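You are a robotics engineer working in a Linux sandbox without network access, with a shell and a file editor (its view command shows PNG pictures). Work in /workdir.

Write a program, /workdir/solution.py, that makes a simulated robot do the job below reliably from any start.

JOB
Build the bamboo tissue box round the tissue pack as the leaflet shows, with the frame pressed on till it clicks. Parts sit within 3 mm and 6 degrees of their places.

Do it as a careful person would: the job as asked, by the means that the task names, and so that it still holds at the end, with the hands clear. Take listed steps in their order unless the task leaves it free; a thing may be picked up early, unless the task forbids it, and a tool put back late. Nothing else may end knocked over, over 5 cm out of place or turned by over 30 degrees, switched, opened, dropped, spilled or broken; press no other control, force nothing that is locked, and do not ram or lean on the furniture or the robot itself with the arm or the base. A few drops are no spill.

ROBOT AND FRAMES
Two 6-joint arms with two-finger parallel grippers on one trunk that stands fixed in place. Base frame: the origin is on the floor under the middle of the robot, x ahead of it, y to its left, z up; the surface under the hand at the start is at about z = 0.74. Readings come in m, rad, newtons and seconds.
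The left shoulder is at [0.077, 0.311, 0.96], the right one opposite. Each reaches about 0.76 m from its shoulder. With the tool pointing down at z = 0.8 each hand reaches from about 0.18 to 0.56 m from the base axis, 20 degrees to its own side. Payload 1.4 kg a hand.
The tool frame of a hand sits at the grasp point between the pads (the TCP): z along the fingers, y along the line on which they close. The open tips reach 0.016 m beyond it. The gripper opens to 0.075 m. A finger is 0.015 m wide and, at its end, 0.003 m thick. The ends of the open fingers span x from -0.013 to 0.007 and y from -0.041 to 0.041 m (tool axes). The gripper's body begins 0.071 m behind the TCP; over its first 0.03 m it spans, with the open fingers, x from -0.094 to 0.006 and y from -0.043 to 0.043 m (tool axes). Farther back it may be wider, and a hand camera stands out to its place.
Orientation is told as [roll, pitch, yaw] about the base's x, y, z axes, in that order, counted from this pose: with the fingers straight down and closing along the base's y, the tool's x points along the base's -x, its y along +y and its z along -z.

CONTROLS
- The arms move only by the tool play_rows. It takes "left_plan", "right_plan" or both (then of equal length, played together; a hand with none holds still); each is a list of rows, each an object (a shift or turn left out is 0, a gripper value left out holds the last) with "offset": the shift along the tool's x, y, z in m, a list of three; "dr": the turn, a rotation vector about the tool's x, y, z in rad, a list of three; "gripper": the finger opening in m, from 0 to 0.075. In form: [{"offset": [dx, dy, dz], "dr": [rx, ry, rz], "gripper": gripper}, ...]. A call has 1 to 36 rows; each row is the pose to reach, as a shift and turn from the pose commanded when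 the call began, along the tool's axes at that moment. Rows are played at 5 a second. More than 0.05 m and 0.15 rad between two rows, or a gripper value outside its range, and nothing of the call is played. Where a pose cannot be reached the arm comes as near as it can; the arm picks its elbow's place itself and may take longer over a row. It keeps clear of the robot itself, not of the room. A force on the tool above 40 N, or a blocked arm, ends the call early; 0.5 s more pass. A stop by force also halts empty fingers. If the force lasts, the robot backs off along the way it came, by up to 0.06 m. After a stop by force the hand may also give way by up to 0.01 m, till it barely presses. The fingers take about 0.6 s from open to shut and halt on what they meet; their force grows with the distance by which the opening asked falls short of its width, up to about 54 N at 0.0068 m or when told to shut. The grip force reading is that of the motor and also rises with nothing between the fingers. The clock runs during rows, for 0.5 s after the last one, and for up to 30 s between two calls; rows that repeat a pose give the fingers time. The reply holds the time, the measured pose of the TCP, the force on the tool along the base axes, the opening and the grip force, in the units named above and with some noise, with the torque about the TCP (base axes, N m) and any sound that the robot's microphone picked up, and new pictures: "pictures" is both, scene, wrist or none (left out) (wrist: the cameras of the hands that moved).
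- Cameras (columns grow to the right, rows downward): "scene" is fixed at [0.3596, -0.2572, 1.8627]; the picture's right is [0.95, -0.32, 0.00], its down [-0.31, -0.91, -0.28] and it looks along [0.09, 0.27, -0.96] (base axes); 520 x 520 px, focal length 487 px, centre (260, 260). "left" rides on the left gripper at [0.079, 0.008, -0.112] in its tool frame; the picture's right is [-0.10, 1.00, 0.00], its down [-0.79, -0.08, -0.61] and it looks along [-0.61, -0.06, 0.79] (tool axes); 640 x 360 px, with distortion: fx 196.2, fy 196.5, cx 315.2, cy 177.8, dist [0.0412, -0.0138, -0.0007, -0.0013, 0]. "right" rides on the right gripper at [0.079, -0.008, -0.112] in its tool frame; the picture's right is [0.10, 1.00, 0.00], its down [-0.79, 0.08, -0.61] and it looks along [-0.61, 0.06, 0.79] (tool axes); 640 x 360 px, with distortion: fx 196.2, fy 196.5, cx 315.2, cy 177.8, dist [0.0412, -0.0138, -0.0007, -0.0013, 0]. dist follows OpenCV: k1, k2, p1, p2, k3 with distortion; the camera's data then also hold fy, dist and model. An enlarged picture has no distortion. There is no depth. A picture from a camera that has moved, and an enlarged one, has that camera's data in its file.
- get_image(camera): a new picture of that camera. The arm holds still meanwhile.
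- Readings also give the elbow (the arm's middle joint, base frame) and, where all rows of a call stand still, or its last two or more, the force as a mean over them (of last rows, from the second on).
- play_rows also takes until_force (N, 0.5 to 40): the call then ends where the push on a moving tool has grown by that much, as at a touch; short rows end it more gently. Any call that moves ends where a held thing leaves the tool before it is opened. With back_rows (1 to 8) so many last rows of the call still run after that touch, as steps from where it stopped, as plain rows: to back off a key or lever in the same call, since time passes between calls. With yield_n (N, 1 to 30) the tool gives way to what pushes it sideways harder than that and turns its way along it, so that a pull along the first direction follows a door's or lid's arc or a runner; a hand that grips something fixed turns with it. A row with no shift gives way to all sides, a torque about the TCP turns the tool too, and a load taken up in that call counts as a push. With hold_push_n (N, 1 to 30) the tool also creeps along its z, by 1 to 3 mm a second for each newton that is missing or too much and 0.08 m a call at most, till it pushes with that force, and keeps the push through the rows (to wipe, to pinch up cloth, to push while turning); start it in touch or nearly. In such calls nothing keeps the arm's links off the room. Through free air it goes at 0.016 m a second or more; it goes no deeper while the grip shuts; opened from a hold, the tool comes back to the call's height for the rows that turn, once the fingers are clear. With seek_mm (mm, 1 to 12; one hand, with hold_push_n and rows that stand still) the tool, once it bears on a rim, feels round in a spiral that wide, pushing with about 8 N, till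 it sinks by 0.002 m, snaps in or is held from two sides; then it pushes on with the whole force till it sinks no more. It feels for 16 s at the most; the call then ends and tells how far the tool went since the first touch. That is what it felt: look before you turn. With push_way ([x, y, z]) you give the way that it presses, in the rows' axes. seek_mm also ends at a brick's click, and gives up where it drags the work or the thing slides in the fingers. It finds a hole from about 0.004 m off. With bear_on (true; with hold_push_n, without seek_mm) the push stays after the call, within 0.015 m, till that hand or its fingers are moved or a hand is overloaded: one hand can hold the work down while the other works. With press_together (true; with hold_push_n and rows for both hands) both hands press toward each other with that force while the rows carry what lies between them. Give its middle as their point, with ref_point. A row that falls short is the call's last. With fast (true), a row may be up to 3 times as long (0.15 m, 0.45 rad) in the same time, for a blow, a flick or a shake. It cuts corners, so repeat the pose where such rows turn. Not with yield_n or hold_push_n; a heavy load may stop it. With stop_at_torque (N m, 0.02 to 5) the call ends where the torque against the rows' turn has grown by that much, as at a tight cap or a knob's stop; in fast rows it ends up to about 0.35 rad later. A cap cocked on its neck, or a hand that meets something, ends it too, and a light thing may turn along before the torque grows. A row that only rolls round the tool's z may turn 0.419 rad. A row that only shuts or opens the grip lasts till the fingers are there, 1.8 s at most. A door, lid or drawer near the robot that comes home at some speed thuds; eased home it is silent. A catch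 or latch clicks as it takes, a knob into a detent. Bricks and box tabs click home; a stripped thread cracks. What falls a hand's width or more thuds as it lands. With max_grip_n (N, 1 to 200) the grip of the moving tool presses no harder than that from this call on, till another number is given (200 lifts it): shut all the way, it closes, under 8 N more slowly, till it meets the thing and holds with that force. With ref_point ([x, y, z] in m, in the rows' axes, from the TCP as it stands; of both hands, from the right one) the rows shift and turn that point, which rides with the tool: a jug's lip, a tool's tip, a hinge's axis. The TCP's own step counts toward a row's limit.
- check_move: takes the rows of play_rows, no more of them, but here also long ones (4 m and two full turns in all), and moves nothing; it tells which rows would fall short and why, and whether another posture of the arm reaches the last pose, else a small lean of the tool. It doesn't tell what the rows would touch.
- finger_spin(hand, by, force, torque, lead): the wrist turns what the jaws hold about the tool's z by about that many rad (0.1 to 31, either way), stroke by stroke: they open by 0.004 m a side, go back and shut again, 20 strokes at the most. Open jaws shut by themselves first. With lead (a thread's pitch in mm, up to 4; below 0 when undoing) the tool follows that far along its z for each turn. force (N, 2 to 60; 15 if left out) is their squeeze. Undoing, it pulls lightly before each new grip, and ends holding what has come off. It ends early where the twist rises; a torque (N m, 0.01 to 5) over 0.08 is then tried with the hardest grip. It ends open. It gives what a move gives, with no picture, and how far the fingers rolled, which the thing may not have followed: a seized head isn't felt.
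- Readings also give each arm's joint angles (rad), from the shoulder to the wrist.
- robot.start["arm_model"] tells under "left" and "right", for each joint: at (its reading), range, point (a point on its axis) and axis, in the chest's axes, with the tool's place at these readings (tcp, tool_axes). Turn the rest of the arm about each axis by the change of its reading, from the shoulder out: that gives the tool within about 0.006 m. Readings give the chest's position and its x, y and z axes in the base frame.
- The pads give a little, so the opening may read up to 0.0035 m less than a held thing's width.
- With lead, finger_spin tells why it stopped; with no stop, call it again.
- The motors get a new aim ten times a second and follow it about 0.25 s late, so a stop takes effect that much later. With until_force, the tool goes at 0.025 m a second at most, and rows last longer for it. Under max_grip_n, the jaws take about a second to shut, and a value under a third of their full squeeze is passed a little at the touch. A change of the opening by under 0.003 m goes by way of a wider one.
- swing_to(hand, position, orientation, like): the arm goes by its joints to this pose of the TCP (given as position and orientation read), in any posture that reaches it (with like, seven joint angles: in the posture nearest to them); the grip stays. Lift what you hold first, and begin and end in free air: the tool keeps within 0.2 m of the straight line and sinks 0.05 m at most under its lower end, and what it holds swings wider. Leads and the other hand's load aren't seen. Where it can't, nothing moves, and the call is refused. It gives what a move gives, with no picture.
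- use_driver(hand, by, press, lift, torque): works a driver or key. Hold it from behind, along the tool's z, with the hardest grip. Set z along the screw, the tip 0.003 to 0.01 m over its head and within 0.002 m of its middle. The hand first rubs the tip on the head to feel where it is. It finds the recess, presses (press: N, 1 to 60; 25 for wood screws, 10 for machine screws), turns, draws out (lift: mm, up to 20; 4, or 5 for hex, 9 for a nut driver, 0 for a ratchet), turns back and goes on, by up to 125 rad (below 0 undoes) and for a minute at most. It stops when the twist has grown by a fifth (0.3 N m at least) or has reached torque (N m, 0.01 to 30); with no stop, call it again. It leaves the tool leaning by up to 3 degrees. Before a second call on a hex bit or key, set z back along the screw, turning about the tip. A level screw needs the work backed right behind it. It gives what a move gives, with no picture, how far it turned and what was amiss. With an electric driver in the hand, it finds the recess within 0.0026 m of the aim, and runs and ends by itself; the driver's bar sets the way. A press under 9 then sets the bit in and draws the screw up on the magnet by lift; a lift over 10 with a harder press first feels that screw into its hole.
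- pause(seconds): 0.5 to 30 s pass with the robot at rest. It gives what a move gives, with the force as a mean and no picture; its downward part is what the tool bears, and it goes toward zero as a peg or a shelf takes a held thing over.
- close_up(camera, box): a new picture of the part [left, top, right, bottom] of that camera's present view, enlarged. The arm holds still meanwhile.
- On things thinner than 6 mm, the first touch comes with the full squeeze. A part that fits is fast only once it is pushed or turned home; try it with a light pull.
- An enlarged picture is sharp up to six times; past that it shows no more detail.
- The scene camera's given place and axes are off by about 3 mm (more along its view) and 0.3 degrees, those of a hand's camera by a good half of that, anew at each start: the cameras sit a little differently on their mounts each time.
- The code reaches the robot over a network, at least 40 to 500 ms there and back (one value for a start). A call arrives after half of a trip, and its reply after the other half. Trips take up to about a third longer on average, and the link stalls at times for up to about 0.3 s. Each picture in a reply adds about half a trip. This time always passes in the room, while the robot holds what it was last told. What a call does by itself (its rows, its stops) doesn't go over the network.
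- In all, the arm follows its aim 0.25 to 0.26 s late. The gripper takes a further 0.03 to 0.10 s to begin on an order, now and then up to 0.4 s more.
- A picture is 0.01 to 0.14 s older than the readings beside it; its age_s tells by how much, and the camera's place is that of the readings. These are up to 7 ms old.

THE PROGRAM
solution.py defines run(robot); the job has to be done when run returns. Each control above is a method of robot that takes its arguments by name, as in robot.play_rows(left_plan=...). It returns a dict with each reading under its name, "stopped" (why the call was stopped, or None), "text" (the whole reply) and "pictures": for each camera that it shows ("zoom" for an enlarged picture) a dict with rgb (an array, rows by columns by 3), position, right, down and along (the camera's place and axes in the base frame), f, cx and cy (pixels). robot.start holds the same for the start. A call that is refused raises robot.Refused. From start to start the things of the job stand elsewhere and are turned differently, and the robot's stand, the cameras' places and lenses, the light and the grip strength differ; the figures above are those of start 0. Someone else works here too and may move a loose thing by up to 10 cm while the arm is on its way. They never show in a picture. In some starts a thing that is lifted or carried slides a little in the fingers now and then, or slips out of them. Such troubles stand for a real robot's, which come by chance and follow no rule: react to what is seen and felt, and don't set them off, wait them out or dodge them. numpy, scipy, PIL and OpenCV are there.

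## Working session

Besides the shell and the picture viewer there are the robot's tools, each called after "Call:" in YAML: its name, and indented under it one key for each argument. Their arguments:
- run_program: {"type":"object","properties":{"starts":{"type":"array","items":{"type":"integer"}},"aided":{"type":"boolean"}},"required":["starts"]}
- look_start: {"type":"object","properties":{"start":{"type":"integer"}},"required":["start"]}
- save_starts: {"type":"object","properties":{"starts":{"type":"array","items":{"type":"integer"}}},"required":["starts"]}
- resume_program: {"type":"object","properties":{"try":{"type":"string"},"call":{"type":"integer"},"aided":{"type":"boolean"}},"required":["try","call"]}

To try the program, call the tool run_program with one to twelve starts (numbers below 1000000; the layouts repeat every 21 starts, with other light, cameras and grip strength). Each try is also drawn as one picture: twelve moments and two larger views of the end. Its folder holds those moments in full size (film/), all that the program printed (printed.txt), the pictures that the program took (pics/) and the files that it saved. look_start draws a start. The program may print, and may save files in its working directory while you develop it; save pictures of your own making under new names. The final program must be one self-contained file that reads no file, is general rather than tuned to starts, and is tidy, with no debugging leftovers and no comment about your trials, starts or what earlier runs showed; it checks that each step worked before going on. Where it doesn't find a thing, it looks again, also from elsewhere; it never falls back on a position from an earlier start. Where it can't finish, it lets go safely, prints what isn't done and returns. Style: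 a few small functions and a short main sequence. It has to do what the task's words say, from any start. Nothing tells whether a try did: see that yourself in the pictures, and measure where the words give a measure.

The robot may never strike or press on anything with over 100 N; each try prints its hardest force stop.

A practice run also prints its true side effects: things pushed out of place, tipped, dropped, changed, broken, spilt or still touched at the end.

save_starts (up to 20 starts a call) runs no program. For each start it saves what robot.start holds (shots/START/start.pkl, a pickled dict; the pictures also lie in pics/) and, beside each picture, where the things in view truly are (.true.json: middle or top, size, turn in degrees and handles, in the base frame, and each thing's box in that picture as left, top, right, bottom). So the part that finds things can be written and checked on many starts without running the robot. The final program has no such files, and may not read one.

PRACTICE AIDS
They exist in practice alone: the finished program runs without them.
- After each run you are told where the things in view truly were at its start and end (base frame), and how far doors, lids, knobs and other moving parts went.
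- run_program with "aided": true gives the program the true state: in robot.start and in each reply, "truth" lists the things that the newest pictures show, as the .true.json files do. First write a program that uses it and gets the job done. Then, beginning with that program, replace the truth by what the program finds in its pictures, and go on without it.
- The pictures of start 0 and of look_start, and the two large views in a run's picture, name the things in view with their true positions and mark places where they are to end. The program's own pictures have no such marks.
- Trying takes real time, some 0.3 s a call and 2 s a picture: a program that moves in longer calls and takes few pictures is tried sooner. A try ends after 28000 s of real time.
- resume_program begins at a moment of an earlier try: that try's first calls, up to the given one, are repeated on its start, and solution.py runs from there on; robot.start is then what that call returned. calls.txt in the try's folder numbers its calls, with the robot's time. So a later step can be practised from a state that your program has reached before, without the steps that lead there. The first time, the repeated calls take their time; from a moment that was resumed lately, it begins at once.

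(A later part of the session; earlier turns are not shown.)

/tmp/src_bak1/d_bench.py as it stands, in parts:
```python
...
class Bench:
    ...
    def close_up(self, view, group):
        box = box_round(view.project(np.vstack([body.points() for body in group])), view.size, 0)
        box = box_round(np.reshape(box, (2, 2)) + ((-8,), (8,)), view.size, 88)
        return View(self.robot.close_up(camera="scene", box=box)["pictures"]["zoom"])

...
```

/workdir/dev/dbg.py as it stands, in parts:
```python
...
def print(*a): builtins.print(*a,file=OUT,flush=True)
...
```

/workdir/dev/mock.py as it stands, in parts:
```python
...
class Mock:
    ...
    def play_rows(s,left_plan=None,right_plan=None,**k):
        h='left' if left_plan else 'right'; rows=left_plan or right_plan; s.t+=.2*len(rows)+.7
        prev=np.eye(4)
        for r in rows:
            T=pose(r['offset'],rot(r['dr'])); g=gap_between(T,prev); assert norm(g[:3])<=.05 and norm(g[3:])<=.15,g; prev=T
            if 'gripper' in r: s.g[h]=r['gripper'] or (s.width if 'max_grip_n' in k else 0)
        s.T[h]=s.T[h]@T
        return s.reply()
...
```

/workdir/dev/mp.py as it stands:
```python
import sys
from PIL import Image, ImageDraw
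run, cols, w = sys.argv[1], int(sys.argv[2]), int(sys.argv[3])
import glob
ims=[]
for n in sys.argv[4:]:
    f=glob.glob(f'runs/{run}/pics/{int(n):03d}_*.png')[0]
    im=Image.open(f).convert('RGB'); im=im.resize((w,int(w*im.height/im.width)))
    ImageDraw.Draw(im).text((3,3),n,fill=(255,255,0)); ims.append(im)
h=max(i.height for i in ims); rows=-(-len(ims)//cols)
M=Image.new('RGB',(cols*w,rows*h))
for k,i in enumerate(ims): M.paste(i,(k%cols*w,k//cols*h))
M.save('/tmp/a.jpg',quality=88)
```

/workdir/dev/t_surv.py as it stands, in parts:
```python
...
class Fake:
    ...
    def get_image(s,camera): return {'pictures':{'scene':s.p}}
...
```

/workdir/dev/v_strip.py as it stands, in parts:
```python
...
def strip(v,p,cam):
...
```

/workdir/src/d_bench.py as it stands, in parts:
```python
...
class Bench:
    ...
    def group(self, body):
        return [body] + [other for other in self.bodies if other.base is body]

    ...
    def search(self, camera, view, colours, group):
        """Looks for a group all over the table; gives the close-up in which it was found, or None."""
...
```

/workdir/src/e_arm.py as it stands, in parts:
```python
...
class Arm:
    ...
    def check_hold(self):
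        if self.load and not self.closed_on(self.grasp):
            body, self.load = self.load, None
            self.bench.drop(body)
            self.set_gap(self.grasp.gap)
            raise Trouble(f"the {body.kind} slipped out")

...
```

```bash
cd /workdir && sed -n '120,220p' src/b_shapes.py; cat src/c_vision.py
```

```text
    along = np.roll(waist, -1, axis=0) - waist
    normals = np.c_[along[:, 1], -along[:, 0], np.zeros(8)] / norm(along, axis=1)[:, None]
    for k in range(8):
        (a, b), (c, d), normal = waist[[k - 1, k]], top[[k - 1, k]], normals[k - 1]
        shape.edge((*c, 50), (*d, 50), Z, normal + Z, True).edge((*a, 48), (*b, 48), normal, normal + Z, True)
        shape.edge((*b, 2), (*b, 48), normal, normals[k], True)
        if abs(normal[0]) > 0.9:
            shape.edge((*a, 2), (*b, 2), normal, -Z, True)
    shape.prism(oval(62.4, 20.9), 50, 50, hole=True, foot=False)
    return shape.hull([(*p, z) for outline, z in ((top, 0), (waist, 2), (waist, 48), (top, 50)) for p in outline])


def make_panel(length):
    """Drawn flat and stood up. Seen edge-on, only the short edges at its corners place it, so they count fivefold."""
    outline = chamfered(length, 74, 1.5) + (0, 37)
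    shape = Shape().prism(outline, -2, 2, upright=False)
    for x, y in np.repeat(outline, 5, axis=0):
        slant, on_end = np.sign([x, y - 37, 0]), abs(x) == length / 2
        shape.edge((x, y, -1.5), (x, y, 1.5), slant, slant * (X if on_end else Y), smooth=not on_end)
    shape.edges = shape.edges[:, [0, 2, 1, 3, 5, 4, 6, 8, 7, 9, 11, 10, 12, 13]]
    return shape.hull([(x, y, z) for x, z in outline for y in (-2, 2)])


def make_frame():
    outer, inner = rectangle(150, 120), rectangle(108, 78)
    shape = Shape().prism(outer, 0, 12).prism(inner, 0, 12, hole=True).ring(outer, inner, 0, 12)
    for x, y in CORNERS:
        shape.prism(oval(9.7, 9.7, x, y, 12), 0, 12, hole=True, foot=False)
    return shape


SHAPES = {
    "board": make_board(), "post": make_post(), "stand": make_stand(), "rack": make_rack(), "frame": make_frame(),
    "short panel": make_panel(87), "long panel": make_panel(117), "pack": make_pack(),
    "plate": make_slotted(100, 56, 0, 10, (64, 28)), "lid": make_slotted(122, 92, 6, 14, (64, 28)),
}


TIP = 0.0156
FINGER = ((14.2, -5, 2.8), (-4, -20.6, 6), (-12, -31, 9), (-36, -62, 21), (-47, -96, 25), (-75, -96, 25))


def make_finger(side):
    """From the finger's sections: how far along the tool, where its back edge lies, and how thick it is."""
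    shape = Shape(GREY)
    for pair in zip(FINGER, FINGER[1:]):
        shape.hull([(x, side * y, z) for z, back, thick in pair for x in (6.5, back) for y in (4 * (z < -30), thick)])
    (tip, back, thick), (root, wide, thicker) = FINGER[:2]
    rim = np.array([(wide, 0, root), (back, 0, tip), (6.5, 0, tip), (6.5, thick, tip), (6.5, thicker, root)]) * (1, side, 1)
    for start, end in zip(rim, rim[1:]):
        shape.edge(start, end, X, -Z)
    return shape


FINGERS = {side: make_finger(side) for side in (-1, 1)}
PALM = Shape(GREY).solid(rectangle(104, 88, -44), -88, -56).solid(oval(60, 60, -44, sides=8), -200, -88)


class Body:
    """A part at a pose; its base is the part that it stands in or on. One that has fallen may lie askew."""

    def __init__(self, kind, at, base=None, shape=None, fallen=False):
        self.kind, self.pose, self.base, self.shape, self.fallen = kind, at, base, shape or SHAPES[kind], fallen

    def solids(self):
        return [apply(self.pose, corners) for corners in self.shape.corners]

    def points(self):
        return np.vstack(self.solids())


def gripper(tool, gap):
    fingers = [Body("finger", tool @ pose(Y * side * gap / 2), shape=FINGERS[side]) for side in (-1, 1)]
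    return fingers + [Body("palm", tool, shape=PALM)]


def lattice(low, high, spacing):
    """Points on the faces of a box."""
    axes = [np.linspace(a, b, math.ceil((b - a) / spacing) + 1) for a, b in zip(low, high)]
    points = np.array(list(itertools.product(*axes)))
    return points[((points == low) | (points == high)).any(axis=1)] / 1000


@functools.cache
def hull_points(kind):
    """Points all over the box round a part."""
    corners = np.vstack(SHAPES[kind].corners) * 1000
    return lattice(np.minimum(corners.min(axis=0), 0), corners.max(axis=0), 9)


def make_blade():
    heights, backs, thicknesses = np.array(FINGER[::-1]).T
    levels = (TIP * 1000, 8, 2, -4, -10, -16, -23, -30, -36, -42, -47, -58)
    return np.vstack([lattice((np.interp(z, heights, backs), 0, z), (6.5, np.interp(z, heights, thicknesses), z), 8) for z in levels])


BLADE = make_blade()
HOUSING = np.vstack([lattice((-95, -43, -110), (7, 43, -68), 15), lattice((-74, -30, -190), (-14, 30, -125), 15),
                     lattice((-5, -10, -128), (74, 10, -116), 15), lattice((74, -20, -132), (98, 20, -108), 15)])
LINK = 0.04 * np.array([(0, 0, -1)] + [(0.8 * math.cos(a), 0.8 * math.sin(a), -0.6) for a in np.arange(8) * math.pi / 4])



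# ---------------------------------------------------------------- pictures


def ramp(value, low, high):
    return np.clip((value - low) / (high - low), 0, 1)


def sample(image, pixels):
    grid = np.ascontiguousarray(pixels.reshape(-1, pixels.shape[-2], 2), np.float32)
    out = cv2.remap(image, grid, None, cv2.INTER_LINEAR, borderMode=cv2.BORDER_REPLICATE)
    return out.reshape(pixels.shape[:-1] + image.shape[2:])


def shades(colours, pixels):
    """Samples of a picture's colours; white in the shade may look green or grey, and beyond the bare table anything may lie."""
    out = sample(colours, pixels)
    out[..., WHITE] += 0.35 * (out[..., GREEN] + out[..., GREY])
    return np.concatenate([out, np.maximum(out[..., GREEN, None], 0.6)], axis=-1)


def on_table(origin, rays, extent):
    """Whether each ray meets the table within this extent about the middle of the work."""
    ground = origin + rays * (TABLE - origin[2]) / np.minimum(rays[:, 2:], -1e-6)
    return (np.abs(ground[:, :2] - (0.47, 0)) < extent).all(axis=1)


class View:
    """A picture with its camera, and how much each pixel looks like table, wood, white or gripper."""

    def __init__(self, picture, camera=None):
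        self.rgb, self.f, self.centre = picture["rgb"], picture["f"], np.array([picture["cx"], picture["cy"]]) - 0.5
        self.camera = camera_pose(picture) if camera is None else camera
        self.size = np.array(self.rgb.shape[1::-1])
        self.smooth = cv2.GaussianBlur(self.rgb.astype(np.float32), (0, 0), 0.7)
        self.tint = np.log((self.smooth + 3) / (self.table_colour() + 3)).astype(np.float32)
        red, green, blue = self.tint.transpose(2, 0, 1)
        wood = ramp(red - blue, 0.14, 0.3) * ramp(self.smooth[..., 2], 250, 220)
        table = ramp(green - (red + blue) / 2, -0.13, -0.07) * (1 - wood)
        white = (1 - wood) * ramp(blue, 0.1, 0.35) * (1 - table * ramp(blue, 0.6, 0.4))
        self.colours = np.dstack([table * (1 - white), wood, white, (1 - wood) * (1 - table) * (1 - white)]).astype(np.float32)

    def table_colour(self):
        """The middle colour of what is green on the table, however warm or cold the camera's cast."""
        pixels = 4 * np.indices(self.size // 4).reshape(2, -1).T
        colours = self.smooth[pixels[:, 1], pixels[:, 0]]
        red, green, blue = np.log(colours + 1).T
        bare = (2 * green - red - blue > 0.22) & (np.abs(red - blue) < 0.45) & (colours[:, 1] > 30)
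        bare &= on_table(self.camera[:3, 3], self.rays(pixels), (0.5, 0.7))
        return np.median(colours[bare], axis=0) if bare.mean() > 0.02 else np.array([95.0, 116.0, 96.0])

    def project(self, points):
        local = (points - self.camera[:3, 3]) @ self.camera[:3, :3]
        return self.centre + self.f * local[..., :2] / np.maximum(local[..., 2:], 1e-3)

    def rays(self, pixels):
        return np.c_[(pixels - self.centre) / self.f, np.ones(len(pixels))] @ self.camera[:3, :3].T

    def slopes(self, points):
        """Pixels moved per metre moved, for each point."""
        local = (points - self.camera[:3, 3]) @ self.camera[:3, :3]
        axes = self.camera[:3, :3].T
        return self.f * (axes[:2] - local[:, :2, None] / local[:, 2:, None] * axes[2]) / local[:, 2:, None]

    def inside(self, pixels, border=3):
        return ((pixels > border) & (pixels < self.size - 1 - border)).all(axis=-1)


def camera_pose(picture):
    axes = np.c_[picture["right"], picture["down"], picture["along"]]
    return pose(picture["position"], Rotation.from_matrix(axes).as_matrix())


def cast(origin, rays, bodies):
    """How far along each ray the first body lies, and that body's colour."""
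    nearest, colour = np.full(len(rays), np.inf), np.where(on_table(origin, rays, (0.28, 0.55)), GREEN, BEYOND)
    for body in bodies:
        start, ways = apply(inv(body.pose), origin), rays @ body.pose[:3, :3]
        for planes in body.shape.solids:
            speed = ways @ planes[:, :3].T + 1e-12
            reach = -(planes[:, :3] @ start + planes[:, 3] + 0.0001) / speed
            enter = np.where(speed < 0, reach, -np.inf).max(axis=1)
            hit = (enter < np.where(speed > 0, reach, np.inf).min(axis=1)) & (enter > 0) & (enter < nearest)
            nearest[hit], colour[hit] = enter[hit], body.shape.colour
    return nearest, colour


class Outline:
    """The points on the bodies' edges that a camera should see, with the colour due on either side."""

    def __init__(self, view, bodies):
        eye = view.camera[:3, 3]
        rows = []
        for index, body in enumerate(bodies):
            edges = body.shape.edges
            towards = apply(inv(body.pose), eye) - edges[:, :3]
            towards /= norm(towards, axis=1)[:, None]
            one, other = (towards * edges[:, 6:9]).sum(axis=1), (towards * edges[:, 9:12]).sum(axis=1)
            edges = edges[np.where(edges[:, 13] > 0, one * other < 0, np.maximum(one, other) > 0.02)]
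            rows.append(np.c_[apply(body.pose, edges[:, :3]), edges[:, 3:6] @ body.pose[:3, :3].T, edges[:, 12],
                              np.full(len(edges), index)])
        rows = np.vstack(rows)
        rows = rows[((rows[:, :3] - eye) @ view.camera[:3, 2] > 0.03) & view.inside(view.project(rows[:, :3]))]
        sight = rows[:, :3] - eye
        rows = rows[cast(eye, sight, bodies)[0] > 1 - 0.002 / norm(sight, axis=1)]
        pixels = view.project(rows[:, :3])
        along = np.einsum("nij,nj->ni", view.slopes(rows[:, :3]), rows[:, 3:6]) * rows[:, 6:7]
        spacing = norm(along, axis=1) + 1e-9
        along /= spacing[:, None]
        normals = along[:, ::-1] * (-1, 1)
        sides = np.stack([cast(eye, view.rays(pixels + s * normals), bodies)[1] for s in (-2.5, 2.5)], axis=1)
        own = np.array([body.shape.colour for body in bodies])[rows[:, 7].astype(int)]
        bare = np.isin(sides, (GREEN, BEYOND)).sum(axis=1)
        keep = np.where(own == GREY, bare == 1, (sides != GREY).all(axis=1) & (bare < 2))
        self.points, self.owner, self.sides = rows[keep, :3], rows[keep, 7].astype(int), sides[keep]
        self.along, self.normals = along[keep], normals[keep]
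        faint = (self.sides[:, 0] == self.sides[:, 1]) | (self.sides == BEYOND).any(axis=1)
        self.weights = np.minimum(spacing[keep] / 6, 1) * np.where(faint, 0.6, 1)


def edge_candidates(view, outline, pixels, reach):
    """Offsets of the picture's edges across each outline point, and how well each of them fits it."""
    steps = np.arange(-reach - 3, reach + 4)
    lines = pixels[:, None] + steps[:, None] * outline.normals[:, None]
    profile = sum(sample(view.smooth, lines + shift * outline.along[:, None]) for shift in (-1.5, 0, 1.5)) / 3
    change = norm(profile[:, 2:] - profile[:, :-2], axis=2)
    before, peak, after = change[:, 1:-3], change[:, 2:-2], change[:, 3:-1]
    offsets = steps[3:-3] + np.clip((after - before) / (2 * (2 * peak - before - after) + 1e-6), -0.5, 0.5)
    strength = ramp(peak / (profile[:, 3:-3].sum(axis=2) / 3 + 20), 0.035, 0.14) * (peak >= before) * (peak > after)
    colours, rows = shades(view.colours, lines), np.arange(len(pixels))
    low, high = colours[rows, :, outline.sides[:, 0]], colours[rows, :, outline.sides[:, 1]]
    match = np.maximum(low[:, :-6], low[:, 1:-5]) * np.maximum(high[:, 6:], high[:, 5:-1])
    return offsets, strength * (0.08 + 0.92 * match) * view.inside(pixels)[:, None]


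class Freedom:
    """A way in which some bodies may lie off their assumed place: a spread of shifts and turns about a frame."""

    def __init__(self, bodies, frame, spread):
        spread = np.asarray(spread, float)
        self.bodies, self.frame = bodies, frame
        self.spread = spread if spread.ndim == 2 else np.diag(spread)[:, spread > 0]

    def motion(self, amount):
        twist = self.spread @ amount
        return self.frame @ pose(twist[:3], rot(twist[3:])) @ inv(self.frame)

    def rates(self, points):
        axes = self.frame[:3, :3]
        turns = np.cross((axes @ self.spread[3:]).T, (points - self.frame[:3, 3])[:, None])
        return axes @ self.spread[:3] + turns.transpose(0, 2, 1)


class Fit:
    """Moves bodies within their freedoms till their edges lie on those of the picture."""

    def __init__(self, view, bodies, freedoms, focus=()):
        self.view, self.bodies, self.freedoms = view, bodies, freedoms
        self.cuts = np.cumsum([0] + [f.spread.shape[1] for f in freedoms])
        self.amount, self.score = np.zeros(self.cuts[-1]), 0.0
        self.information = np.eye(len(self.amount))
        self.look_from(self.amount)
        if len(self.outline.points) > 8:
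            trials = [self.refine(start, scales) for start, scales in self.starts()]
            best = max(trials, key=lambda trial: trial[1])[0]
            for freedom, first, last in zip(freedoms, self.cuts, self.cuts[1:]):
                if len(freedom.bodies) == 1 and freedom.bodies[0] in focus:
                    trials += [self.refine(start, (2, 1.5, 1)) for start in self.leaps(best, slice(first, last))]
                    best = max(trials, key=lambda trial: trial[1])[0]
            self.look_from(best)
            if len(self.outline.points) > 8:
                self.amount, self.score = self.refine(best, (1.5, 1, 0.8, 0.7, 0.7))

    def motions(self, amount=None):
        amount = self.amount if amount is None else amount
        return [f.motion(amount[a:b]) for f, a, b in zip(self.freedoms, self.cuts, self.cuts[1:])]

    def moved(self, amount):
        """The whole motion of each body; freedoms that are listed later act first."""
        out = [np.eye(4) for _ in self.bodies]
        for freedom, motion in zip(self.freedoms, self.motions(amount)):
            out = [t @ motion if body in freedom.bodies else t for t, body in zip(out, self.bodies)]
        return np.array(out)

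    def pose_of(self, body):
        return self.moved(self.amount)[self.bodies.index(body)] @ body.pose

    def look_from(self, amount):
        moved = self.moved(amount)
        line = self.outline = Outline(self.view, [Body(b.kind, t @ b.pose, shape=b.shape) for t, b in zip(moved, self.bodies)])
        back = inv(moved)[line.owner]
        self.rest = np.einsum("nij,nj->ni", back[:, :3, :3], line.points) + back[:, :3, 3]
        rates = [f.rates(self.rest) * np.array([b in f.bodies for b in self.bodies])[line.owner, None, None]
                 for f in self.freedoms]
        self.rates = self.view.slopes(line.points) @ np.concatenate(rates, axis=2)
        self.found = np.zeros(len(line.points))

    def pixels(self, amount):
        moved = self.moved(amount)[self.outline.owner]
        return self.view.project(np.einsum("nij,nj->ni", moved[:, :3, :3], self.rest) + moved[:, :3, 3])

    def starts(self):
        """Guesses to refine: the assumed place and, if that is vague, the places where the colours agree best."""
        line = self.outline
        vague = np.percentile(norm(np.einsum("ni,nik->nk", line.normals, self.rates), axis=1), 75)
        out = [(self.amount, (3, 2, 1.5, 1))]
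        border = np.flatnonzero(line.sides[:, 0] != line.sides[:, 1])
        if vague < 2 or len(border) < 10:
            return out
        border = border[::max(1, len(border) // 200)]
        random, pixels = np.random.default_rng(0), self.pixels(self.amount)[border]
        guesses, step = np.zeros((1, len(self.amount))), 1.3 * (np.abs(self.rates[border]).max(axis=(0, 1)) > vague / 4)
        for blur in (vague / 3, vague / 6, vague / 12):
            colours = cv2.GaussianBlur(self.view.colours, (0, 0), max(1.0, blur))
            guesses = guesses[random.integers(len(guesses), size=1500)] + step * random.normal(size=(1500, len(self.amount)))
            moved = pixels + np.einsum("nik,gk->gni", self.rates[border], guesses)
            apart = max(2.0, blur) * line.normals[border]
            change = shades(colours, moved + apart) - shades(colours, moved - apart)
            rows = np.arange(len(border))
            agree = (change[:, rows, line.sides[border, 1]] - change[:, rows, line.sides[border, 0]]) @ line.weights[border]
            order = np.argsort(0.3 * (guesses ** 2).sum(axis=1) - agree)
            guesses, step = guesses[order[:25]], step / 3.5
        return out + [(guess, (4, 3, 2, 1.5, 1)) for guess in guesses[[0, 4, 12]]]

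    def leaps(self, amount, own, reach=45):
        """Guesses at one freedom that put the most points on edges, even on edges too far off to pull them."""
        line, random = self.outline, np.random.default_rng(0)
        rates = np.einsum("ni,nik->nk", line.normals, self.rates[..., own])
        points, vague = np.flatnonzero(rates.any(axis=1)), np.abs(rates).max(axis=0) > 2
        fits = np.minimum(2 * edge_candidates(self.view, line, self.pixels(amount), reach)[1], 1)
        fits = cv2.dilate(fits, np.ones((1, 3))) + cv2.dilate(fits, np.ones((1, 5)))
        guesses = np.tile(amount, (6000, 1))
        guesses[:, own] = np.where(vague, 1.5 * random.normal(size=(6000, len(vague))), amount[own])
        steps = np.clip(((guesses - amount)[:, own] @ rates[points].T).round().astype(int), -reach, reach)
        order = np.argsort((guesses ** 2).sum(axis=1) - fits[points, steps + reach] @ line.weights[points])
        return guesses[order[[0, 1, 3, 8]]] if vague.any() else []

    def refine(self, amount, scales):
        line = self.outline
        rates = np.einsum("ni,nik->nk", line.normals, self.rates)
        for scale in scales:
            offsets, fits = edge_candidates(self.view, line, self.pixels(amount), int(2.5 * scale) + 1)
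            start = amount
            for _ in range(4):
                near = fits * np.exp(-0.5 * ((offsets - (rates @ (amount - start))[:, None]) / scale) ** 2)
                total = near.sum(axis=1)
                weights = line.weights * total / (total + 0.15) / max(scale, 1) ** 2
                wanted = (near * offsets).sum(axis=1) / (total + 1e-9)
                self.information = (rates.T * weights) @ rates + np.eye(len(amount))
                amount = start + np.linalg.solve(self.information, rates.T @ (weights * wanted) - start)
        self.found = np.minimum(2 * (fits * np.exp(-0.5 * ((offsets - (rates @ (amount - start))[:, None]) / 1.2) ** 2)).max(axis=1), 1)
        return amount, line.weights @ self.found - 0.5 * amount @ amount

    def support(self, *bodies, among=True):
        """The share of these bodies' edges in view that was found, or of some among them."""
        weights = self.outline.weights * np.isin(self.outline.owner, [self.bodies.index(b) for b in bodies]) * among
        return weights @ self.found / (weights.sum() + 2)
```

```bash
cd /workdir && cat > solution.py <<'E'
def run(robot):
    print({k: v for k, v in robot.start.items() if k.startswith("right_")})
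    for t in robot.get_image(camera="scene").get("truth", []) + robot.get_image(camera="right").get("truth", []):
        if "post" in t["name"] or "panel" in t["name"]:
            print("  ", t["name"], t["centre"], t["yaw"], t["tilt"], t["foot_top_z"])
    robot.close_up(camera="right", box=[160, 0, 480, 180])
E
cat build.sh; sed -n 1,36p src/d_bench.py; grep -l "slipped" runs/0[2-4]*/out.txt | while read f; do echo $f $(grep -h "TROUBLE.*slipped" $f | sed 's/.*TROUBLE the //; s/ slipped out//' | tr '\n' ','); done
```

```text
#!/bin/bash
# usage: build.sh [experiment]
cd /workdir; cat src/[a-y]_*.py ${1:-src/z_run.py} dev/dbg.py > solution.py; python3 -m py_compile solution.py


# ---------------------------------------------------------------- what lies where on the table

NEAR_CORNER, FAR_CORNER = np.array([0.1, -0.76]), np.array([0.96, 0.76])
CELL = 0.002
GRID = tuple(((FAR_CORNER - NEAR_CORNER) / CELL).round().astype(int))
SLACK = {"post": (0.3, 0.3, 0, 5, 5, 25), "short panel": (1.5, 0.5, 0, 20, 0, 5), "long panel": (1.5, 0.5, 0, 20, 0, 5)}
FALLEN = (7, 7, 7, 80, 80, 80)
PANELS = ("short panel", "long panel")
LOOSE = ("frame", "lid", "stand", "rack", "board", "plate", "pack")
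Match = namedtuple("Match", "support pose notches")


class Trouble(Exception):
    """A step did not go as planned."""


def cells(points):
    return np.clip(((points[..., :2] - NEAR_CORNER) / CELL).round().astype(int), 0, np.array(GRID) - 1)


def paint(image, indices, value):
    cv2.fillConvexPoly(image, cv2.convexHull(indices[:, ::-1].astype(np.int32)), value)


def grown(image, width):
    size = 2 * round(width / CELL) + 1
    return cv2.dilate(image, cv2.getStructuringElement(cv2.MORPH_ELLIPSE, (size, size)))


def slack(body):
    """How far a body may lie from where it was last seen: shifts and turns along its own axes."""
    return np.array(FALLEN if body.fallen else SLACK.get(body.kind, (1.2, 1.2, 0, 0, 0, 12))) / 1000


runs/023_start22/out.txt board,
runs/023_start31/out.txt board,
runs/023_start42/out.txt post,
runs/023_start46/out.txt frame,
runs/023_start71/out.txt board,
runs/024_start31/out.txt board,pack,plate,frame,
runs/024_start51/out.txt pack,
runs/024_start54/out.txt pack,plate,frame,
runs/025_start25/out.txt post,post,post,frame,lid,
runs/025_start26/out.txt board,pack,post,plate,short,long,frame,
runs/025_start30/out.txt board,pack,post,plate,short,long,frame,
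runs/025_start31/out.txt board,pack,post,plate,short,long,frame,frame,
runs/025_start32/out.txt board,post,post,post,frame,lid,
runs/025_start33/out.txt board,pack,post,plate,
runs/025_start35/out.txt post,
runs/025_start39/out.txt post,post,post,
runs/025_start40/out.txt board,pack,post,plate,short,long,frame,
runs/025_start45/out.txt post,post,
runs/025_start48/out.txt post,post,post,post,
runs/026_start102/out.txt board,
runs/026_start110/out.txt board,
runs/030_start113/out.txt plate,
runs/030_start119/out.txt plate,
runs/031_start137/out.txt short,
runs/031_start140/out.txt board,
runs/032_start133/out.txt post,
runs/032_start136/out.txt board,post,
runs/032_start138/out.txt board,lid,
runs/032_start139/out.txt pack,
runs/032_start144/out.txt board,pack,
runs/032_start153/out.txt post,
runs/033_start144/out.txt post,post,post,long,
runs/033_start153/out.txt post,post,long,
runs/033_start154/out.txt post,post,long,
runs/033_start155/out.txt post,post,long,
runs/033_start157/out.txt post,post,
runs/033_start159/out.txt post,
runs/033_start160/out.txt post,
runs/033_start163/out.txt post,post,
runs/033_start164/out.txt post,post,long,
runs/033_start166/out.txt post,
runs/033_start169/out.txt pack,post,post,post,long,
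runs/033_start171/out.txt pack,post,post,long,
runs/035_start0/out.txt post,post,post,post,
runs/035_start1/out.txt post,post,
runs/035_start10/out.txt post,post,post,post,
runs/035_start11/out.txt post,post,post,post,
runs/035_start2/out.txt post,post,post,post,
runs/035_start3/out.txt post,post,post,post,
runs/035_start4/out.txt post,post,post,post,
runs/035_start5/out.txt post,post,post,post,
runs/035_start6/out.txt post,post,post,post,
runs/035_start7/out.txt post,post,post,post,
runs/035_start8/out.txt board,post,post,post,post,
runs/035_start9/out.txt post,post,post,post,
runs/036_start10/out.txt post,post,post,post,
runs/036_start11/out.txt post,post,post,post,
runs/036_start12/out.txt post,post,post,post,
runs/036_start13/out.txt post,post,post,post,
runs/036_start14/out.txt post,post,post,post,
runs/036_start15/out.txt post,post,post,post,
runs/036_start16/out.txt board,post,post,post,post,
runs/036_start17/out.txt board,board,post,post,post,post,
runs/036_start18/out.txt post,post,post,post,
runs/036_start19/out.txt post,post,post,post,
runs/036_start20/out.txt post,post,post,post,
runs/036_start9/out.txt post,post,post,post,
runs/038_start312/out.txt frame,lid,
runs/038_start314/out.txt lid,
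runs/038_start316/out.txt board,board,
runs/038_start319/out.txt pack,lid,
runs/038_start320/out.txt lid,
runs/039_start22/out.txt board,
runs/039_start303/out.txt board,
runs/039_start316/out.txt pack,
runs/040_start324/out.txt frame,
runs/040_start331/out.txt lid,
runs/040_start337/out.txt plate,short,
runs/040_start344/out.txt plate,board,
```

Call:
resume_program:
  try: "041_start333"
  call: 374
  aided: true

```text
start 333: the program ran to its end; ended at 625 s after 3 calls; force stops 0; side effects: kit panel2 is still touched; picture: runs/043_start333/film.png
truly, at the start (base frame, m): floor board middle [0.46, 0.102, 0.751], turned 74.0 degrees; grooved post middle [0.496, 0.41, 0.794], turned -87.0 degrees; grooved post middle [0.499, 0.355, 0.794], turned 3.0 degrees; grooved post middle [0.502, 0.3, 0.794], turned 3.0 degrees; grooved post middle [0.506, 0.245, 0.794], turned 93.0 degrees; short panel middle [0.452, -0.095, 0.783], turned -90.0 degrees; short panel middle [0.494, -0.095, 0.783], turned -90.0 degrees; long panel middle [0.536, -0.095, 0.783], turned -90.0 degrees; long panel middle [0.578, -0.095, 0.783], turned -90.0 degrees; tissue pack middle [0.683, 0.307, 0.765], turned -19.0 degrees; press plate middle [0.609, 0.494, 0.745], turned 78.0 degrees; slotted lid middle [0.664, 0.147, 0.747], turned 69.0 degrees; box frame middle [0.582, -0.296, 0.746], turned 143.0 degrees; post stand middle [0.501, 0.327, 0.749], turned -87.0 degrees; panel rack middle [0.515, -0.095, 0.75], turned -90.0 degrees
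truly, at the end (base frame, m): floor board middle [0.303, 0.003, 0.751], turned 45.0 degrees; grooved post middle [0.291, -0.077, 0.793], turned -136.0 degrees; grooved post middle [0.387, 0.011, 0.794], turned -45.0 degrees; grooved post middle [0.31, 0.087, 0.794], turned 45.0 degrees; grooved post middle [0.223, -0.007, 0.792], turned 135.0 degrees; short panel middle [0.257, -0.042, 0.793], turned 134.0 degrees; short panel middle [0.347, 0.051, 0.803], turned 136.0 degrees; long panel middle [0.336, -0.033, 0.864], turned -135.0 degrees; long panel middle [0.578, -0.095, 0.783], turned -90.0 degrees; tissue pack middle [0.302, 0.003, 0.781], turned -135.0 degrees; press plate middle [0.302, 0.004, 0.811], turned 45.0 degrees; slotted lid middle [0.664, 0.147, 0.747], turned 69.0 degrees; box frame middle [0.582, -0.296, 0.746], turned 143.0 degrees; panel rack middle [0.515, -0.095, 0.75], turned -90.0 degrees; post stand middle [0.501, 0.327, 0.749], turned -86.0 degrees
{'right_position': [0.3344, -0.028, 0.9131], 'right_orientation': [0.023, -0.475, 0.759], 'right_force': [-0.2, 0.9, 0.1], 'right_wrist_torque': [0.02, 0.02, -0.04], 'right_finger_gap': 0.003, 'right_gripper_force': 52.0, 'right_joint angles': [0.773, 0.206, 0.0, 1.894, 0.567, 1.553, 0.012], 'right_elbow': [0.111, -0.2492, 1.219]}
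   grooved post [0.291, -0.077, 0.793] -136.0 2 [0.746, 0.84]
   grooved post [0.387, 0.011, 0.794] -45.0 7 [0.746, 0.842]
   grooved post [0.31, 0.087, 0.794] 45.0 7 [0.747, 0.842]
   grooved post [0.223, -0.007, 0.792] 135.0 0 [0.746, 0.839]
   short panel [0.257, -0.042, 0.793] 134.0 1 [0.756, 0.83]
   short panel [0.347, 0.051, 0.802] 136.0 1 [0.765, 0.84]
   long panel [0.336, -0.033, 0.864] -135.0 1 [0.826, 0.903]
   long panel [0.578, -0.095, 0.783] -90.0 0 [0.746, 0.82]
   panel rack [0.515, -0.095, 0.75] -90.0 0 [0.74, 0.76]
   post stand [0.501, 0.327, 0.749] -86.0 0 [0.74, 0.758]
   grooved post [0.291, -0.077, 0.793] -136.0 2 [0.746, 0.84]
   grooved post [0.387, 0.011, 0.794] -45.0 7 [0.746, 0.842]
   grooved post [0.31, 0.087, 0.794] 45.0 7 [0.747, 0.842]
   grooved post [0.223, -0.007, 0.792] 135.0 0 [0.746, 0.839]
   short panel [0.257, -0.042, 0.793] 134.0 1 [0.756, 0.83]
   short panel [0.347, 0.051, 0.803] 136.0 1 [0.765, 0.84]
   long panel [0.336, -0.033, 0.864] -135.0 1 [0.826, 0.903]
   long panel [0.578, -0.095, 0.783] -90.0 0 [0.746, 0.82]
   panel rack [0.515, -0.095, 0.75] -90.0 0 [0.74, 0.76]
   post stand [0.501, 0.327, 0.749] -86.0 0 [0.74, 0.758]
```

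```bash
cd /workdir && cp dev/solution_041.py solution.py && python3 dev/mp.py 041_start333 2 900 353 361 381 388 392 396
```

```text
(no output)
```

View /tmp/a.jpg

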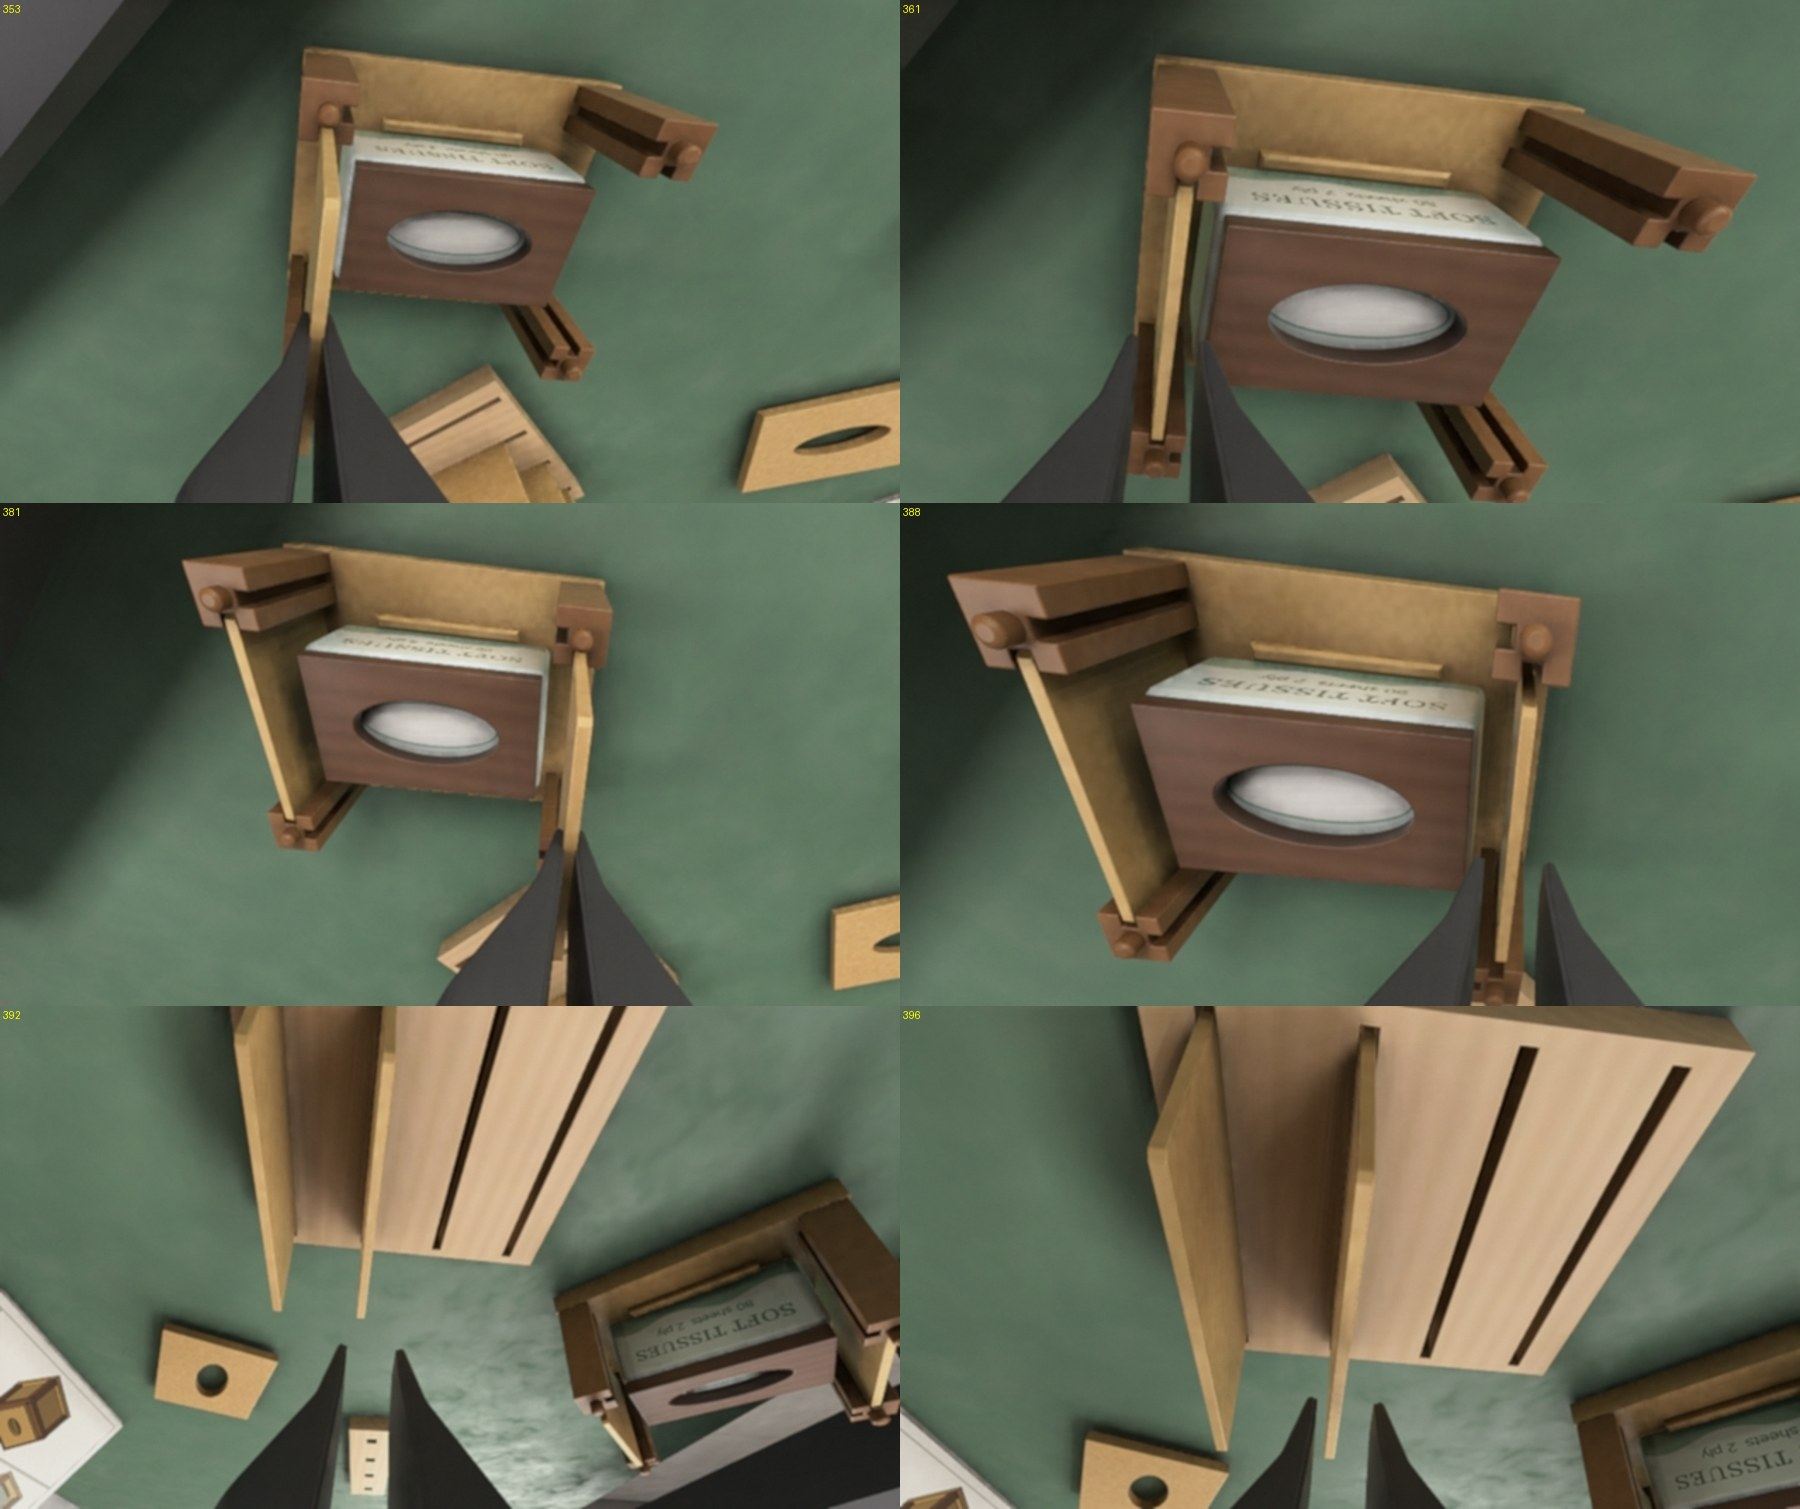

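```bash
cd /workdir && cat dev/dbg.py; python3 - <<'E'
import glob,re
rows=[]
for f in sorted(glob.glob('runs/0[2-4]*/out.txt')):
    kind=None; last=None
    for l in open(f):
        m=re.search(r'===== (\w+)',l)
        if m: kind=m.group(1)
        if kind in('short','long'):
            if 'down -2' in l: last=l.strip(); rows.append([f,kind,float(re.search(r'top (\S+)',l).group(1)),last,None])
            if 'SEATED' in l and rows and rows[-1][4] is None: rows[-1][4]=l.strip()
import numpy as np
t=np.array([r[2] for r in rows]); print(len(t), np.percentile(t,[0,5,25,50,75,90,95,98,100]))
for r in sorted(rows,key=lambda r:-r[2])[:30]: print(r[0][5:-8],r[1],r[3][:150],'|',(r[4] or '')[:80])
E
```

```text
import pickle, time, builtins, traceback
from PIL import Image
np.set_printoptions(precision=2,suppress=True,linewidth=200)
OUT=open('out.txt','w'); NLOOK=[0]; DUMP=True; T0=time.time()
def print(*a): builtins.print(*a,file=OUT,flush=True)
def drawfit(fit,s=1.5):
    im=cv2.resize(fit.view.rgb,None,fx=s,fy=s,interpolation=cv2.INTER_CUBIC)
    if len(fit.rest)==0: return im
    for p in fit.pixels(fit.amount*0): cv2.circle(im,tuple(((p+.5)*s-.5).round().astype(int)),0,(255,255,0),-1)
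    for p,f in zip(fit.pixels(fit.amount),fit.found):
        cv2.circle(im,tuple((((p+.5)*s-.5)*16).round().astype(int)),14,(0,0,255) if f>.5 else (255,0,0),-1,cv2.LINE_AA,4)
    return im
def mm(t): return np.r_[t[:3]*1000,np.degrees(t[3:])].round(1)
def record(arm,fit,focus):
    NLOOK[0]+=1; Image.fromarray(drawfit(fit)).save(f'look{NLOOK[0]:03d}.jpg',quality=88)
    if DUMP: pickle.dump(dict(rgb=fit.view.rgb,f=fit.view.f,centre=fit.view.centre,camera=fit.view.camera,bodies=[(b.kind,fit.pose_of(b),b is arm.load,b.base.kind if b.base else None) for b in fit.bodies],gap=arm.gap,tool=arm.tool,hand=arm.hand),open(f'look{NLOOK[0]:03d}.pkl','wb'))
    T=arm.tool; back=inv(fit.motions()[0])
    s=f'  look{NLOOK[0]:03d} {arm.hand[0]} tool {mm(gap_between(back@T,T))}'
    for b in focus: s+=f' | {b.kind} {fit.support(b):.2f}/{fit.outline.weights[fit.outline.owner==fit.bodies.index(b)].sum():.0f} {mm(gap_between((np.eye(4) if b is arm.load else back)@fit.pose_of(b),b.pose))}'
    if arm.load and getattr(arm.robot,'truth',None):
        c=[t for t in arm.robot.truth if KIND.get(t['name'])==arm.load.kind]
        if c:
            pts=np.vstack(arm.load.shape.corners); mid=(pts.min(0)*(arm.load.kind=='post')+pts.max(0))/2*Z
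            t=min(c,key=lambda t:norm(np.array(t['centre'])-arm.load.pose[:3,3]-mid))
            s+=f" || inhand true {(apply(inv(back@T),np.array(t['centre']))*1000).round(1)} est {(apply(inv(T)@fit.pose_of(arm.load),mid)*1000).round(1)} tilt {t['tilt']}"
    print(s)
KIND={'floor board':'board','grooved post':'post','short panel':'short panel','long panel':'long panel','tissue pack':'pack','press plate':'plate','slotted lid':'lid','box frame':'frame','post stand':'stand','panel rack':'rack'}
class Rec:
    def __init__(s, robot): s.r=robot; s.start=robot.start; s.Refused=robot.Refused; s.n=0; s.truth=None
    def __getattr__(s, name):
        def f(**k):
            s.n+=1; r=getattr(s.r,name)(**k)
            if 'truth' in r: s.truth=r['truth']
            if name=='get_image': Image.fromarray(r['pictures']['scene']['rgb']).save(f'scene{s.n}.png') if 'scene' in r['pictures'] else 0; pickle.dump(r['pictures'],open(f'scene{s.n}.pkl','wb'))
            if name=='get_image' and s.truth and s.n>30: print('TRUTH',' '.join(f"{KIND[t['name']]}{np.array(t['centre'])*1000//1}y{t['yaw']}t{t['tilt']}".replace('.','') for t in s.truth if t['name'] in KIND))
            if name=='pause' and 'heard' in r['text']: print(r['text'])
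            if name in('play_rows','swing_to'):
                h=k.get('hand') or ('left' if 'left_plan' in k else 'right')
                ex=[l for l in r['text'].split('\n') if not l.startswith(('left_','right_','time','chest','left joints','right joints'))]
                print(f"    #{s.n} t{r['time']} {name[:5]} {h[0]} n{len(k.get(h+'_plan',[]))}",{a:b for a,b in k.items() if a not in('left_plan','right_plan','hand','position','orientation')} or '',r[h+'_position'],'F',r[h+'_force'],'gap',r[h+'_finger_gap'],r[h+'_gripper_force'],ex or '')
            return r
        return f
_run=run
def run(robot):
    try: _run(Rec(robot))
    except BaseException: print(traceback.format_exc()); builtins.print(traceback.format_exc()[-600:])
    print('real',round(time.time()-T0),'cpu',round(time.process_time()))
379 [-1.5  -0.7  -0.2   0.2   0.6   1.    1.32  4.64 27.5 ]
033_start164 long down -2 top 27.5 off [0. 0. 0.] [-19.2  -8.4  23.6  -1.8   3.8  -0.6] [-1.9 -0.1  3.2] | 
033_start164 long down -2 top 22.6 off [ 1.5 -0.4  0.1] [-2.5 -0.8 21.8 -0.2  0.8  0.3] [-0.6  0.   0.7] | SEATED long False [-0.  0.  0.  0. -0. -0.]
030_start112 long down -2 top 13.0 off [0. 0. 0.] [ 7.2  1.3 11.4  0.4 -1.6 -0.1] [-1.2 -2.2  2.8] | 
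030_start112 long down -2 top 12.0 off [ 0.8 -0.4  0.1] [ 6.4  1.2 10.9  0.3 -1.1 -0.3] [-1.4 -2.4  1.5] | 
030_start112 long down -2 top 12.0 off [0.3 0.5 0.2] [ 6.7  1.2 10.6  0.2 -1.3 -0.1] [-0.4 -1.3  0.5] | 
030_start112 long down -2 top 10.5 off [0. 0. 0.] [ 5.4  0.2  8.1  0.  -2.4  0.2] [-4.3  6.1 18.6] | 
025_start40 long down -2 top 6.1 off [0. 0. 0.] [-6.9  0.3  3.9  0.1  2.2 -0.3] [1.9 1.9 5.9] | SEATED long True [-0.1  3.2  0.3  1.9  0.   1.5]
030_start117 long down -2 top 5.2 off [0. 0. 0.] [-2.6 -2.   4.9 -0.1  0.3 -0. ] [ 1.9 -2.3 13.7] | SEATED long False [-0. -0.  0.  0.  0.  0.]
025_start31 short down -2 top 4.2 off [0. 0. 0.] [14.9 -1.7  2.  -0.4 -2.9 -0.1] [-0.5  0.   2.1] | SEATED short True [-0.5  0.3 -0.3 -0.2 -0.2 -1.4]
025_start31 long down -2 top 3.7 off [0. 0. 0.] [-1.4  0.6  3.3 -0.1  0.4 -0. ] [-2.3 -1.6  2.6] | SEATED long True [-0.1  0.1  0.3 -0.  -0.   0.2]
030_start112 long down -2 top 2.5 off [ 0.4 -0.5  0. ] [ 2.2 -0.7  2.2 -0.2 -0.3 -0.1] [0.6 0.  5.9] | SEATED long True [ 0.8 -0.6  0.2  0.2  0.4  0. ]
032_start150 long down -2 top 2.1 off [0. 0. 0.] [ 1.5 -0.1  1.7  0.2 -0.4 -0.2] [-2.6 -3.2  3.3] | SEATED long True [ 0.1  0.2  0.8  0.  -0.1 -0.1]
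032_start153 short down -2 top 2.0 off [-1.1 -1.8  0. ] [-0.2 -1.9  1.9 -0.1 -0.   0. ] [-1.6  0.9  6.7] | SEATED short False [ 0.  0. -0.  0. -0. -0.]
040_start378 long down -2 top 2.0 off [0. 0. 0.] [-1.8 -0.5  1.5  0.2  0.5  0. ] [ 0.5 -0.4  5.9] | SEATED long True [ 0.5  0.6  0.5  0.  -0.2  0.1]
023_start57 long down -2 top 1.8 off [0. 0. 0.] [-0.2  0.9  1.6  0.1  0.1 -0. ] [0.6 0.1 8.6] | SEATED long True [-0.2  0.4 -0.3  0.1 -0.1 -0.1]
023_start75 long down -2 top 1.7 off [0. 0. 0.] [ 0.   0.7  1.5  0.1 -0.2  0.1] [1.  1.3 8.1] | SEATED long True [-0.1 -0.5 -0.3 -0.  -0.1  0.1]
026_start110 long down -2 top 1.6 off [0. 0. 0.] [ 0.3  0.9  1.4 -0.2 -0.1  0.3] [2.  1.4 8. ] | SEATED long True [-0.2  0.2  0.5 -0.   0.   0.2]
030_start130 short down -2 top 1.6 off [0. 0. 0.] [-2.3  1.2  1.4 -0.1  0.3 -0. ] [2.4 0.3 8.7] | SEATED short True [ 0.3 -0.   0.4  0.1  0.1 -0.1]
031_start140 long down -2 top 1.5 off [0. 0. 0.] [ 0.1  0.2  1.5  0.  -0.  -0.1] [-2.  -1.6  3.8] | SEATED long True [ 0.1  0.3 -0.2 -0.  -0.  -0.2]
023_start70 long down -2 top 1.3 off [0. 0. 0.] [ 0.1 -0.3  1.  -0.   0.3  0. ] [-0.9 -1.   3.8] | SEATED long True [-0.4 -0.4 -0.1  0.  -0.1  0. ]
031_start120 long down -2 top 1.3 off [0. 0. 0.] [ 1.1 -0.2  1.1 -0.1 -0.2 -0.1] [2.3 3.8 6.9] | SEATED long True [-0.1 -0.5  0.2  0.1 -0.  -0.1]
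031_start152 long down -2 top 1.3 off [0. 0. 0.] [ 0.7 -0.5  0.9 -0.1 -0.4 -0.1] [1.  1.  4.8] | SEATED long True [ 0.2 -0.5  0.2  0.   0.   0. ]
038_start323 long down -2 top 1.3 off [0. 0. 0.] [-1.4  0.7  0.8 -0.2  0.5  0. ] [-2.7 -2.5  6.8] | SEATED long True [-0.   0.4 -0.3  0.1  0.1  0. ]
040_start331 long down -2 top 1.3 off [0. 0. 0.] [ 0.5 -0.4  1.1  0.1  0.2 -0.2] [-1.5 -1.4  7.7] | SEATED long True [ 0.   0.   0.8  0.2 -0.1 -0.2]
026_start102 short down -2 top 1.2 off [0. 0. 0.] [ 1.6  1.   1.  -0.2 -0.2  0.3] [1.2 0.7 2.8] | SEATED short True [-0.5 -1.1  0.1  0.5 -0.2  0.1]
031_start137 short down -2 top 1.2 off [0. 0. 0.] [-1.2  0.8  1.1  0.1  0.1 -0. ] [-1.2  0.7 11.7] | SEATED short True [ 0.   0.4 -0.1  0.1  0.2 -0.2]
032_start133 long down -2 top 1.2 off [0. 0. 0.] [-0.9  1.   1.  -0.1  0.2 -0.1] [1.8 2.8 7.3] | SEATED long True [0.3 0.4 0.1 0.1 0.1 0.2]
032_start136 long down -2 top 1.2 off [0. 0. 0.] [-0.9 -0.4  0.8  0.  -0.4  0.2] [3.7 3.4 6.9] | SEATED long True [ 0.  -0.7  0.1 -0.1 -0.1  0.1]
023_start24 long down -2 top 1.1 off [0. 0. 0.] [-0.3 -0.2  1.1 -0.  -0.   0.1] [-0.2  0.3  6.7] | SEATED long True [-0.2  0.6 -0.  -0.  -0.1  0.1]
023_start46 long down -2 top 1.1 off [0. 0. 0.] [-0.5  1.   1.   0.3  0.   0.1] [1.3 0.1 1.4] | SEATED long True [-0.1 -0.3 -0.7 -0.3  0.6  0.6]
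```

```bash
cd /workdir && cat > solution.py <<'E'
import numpy as np
from scipy.spatial.transform import Rotation
def run(robot):
    def show(r):
        print({k: v for k, v in r.items() if k in ("right_position", "right_force", "stopped")})
        for t in robot.get_image(camera="right").get("truth", []):
            if "grooved" in t["name"] or "short" in t["name"]:
                print("  ", t["name"][:5], t["centre"], t["yaw"], t["tilt"])
    show(robot.start)
    R = Rotation.from_euler("xyz", robot.start["right_orientation"]).as_matrix() @ np.diag([-1, 1, -1])
    up = R.T @ [0, 0, 1.0]
    for n in (8, 11):
        show(robot.play_rows(right_plan=[{"offset": (up * 0.004 * (k + 1)).tolist()} for k in range(n)]))
E
```

```text
(no output)
```

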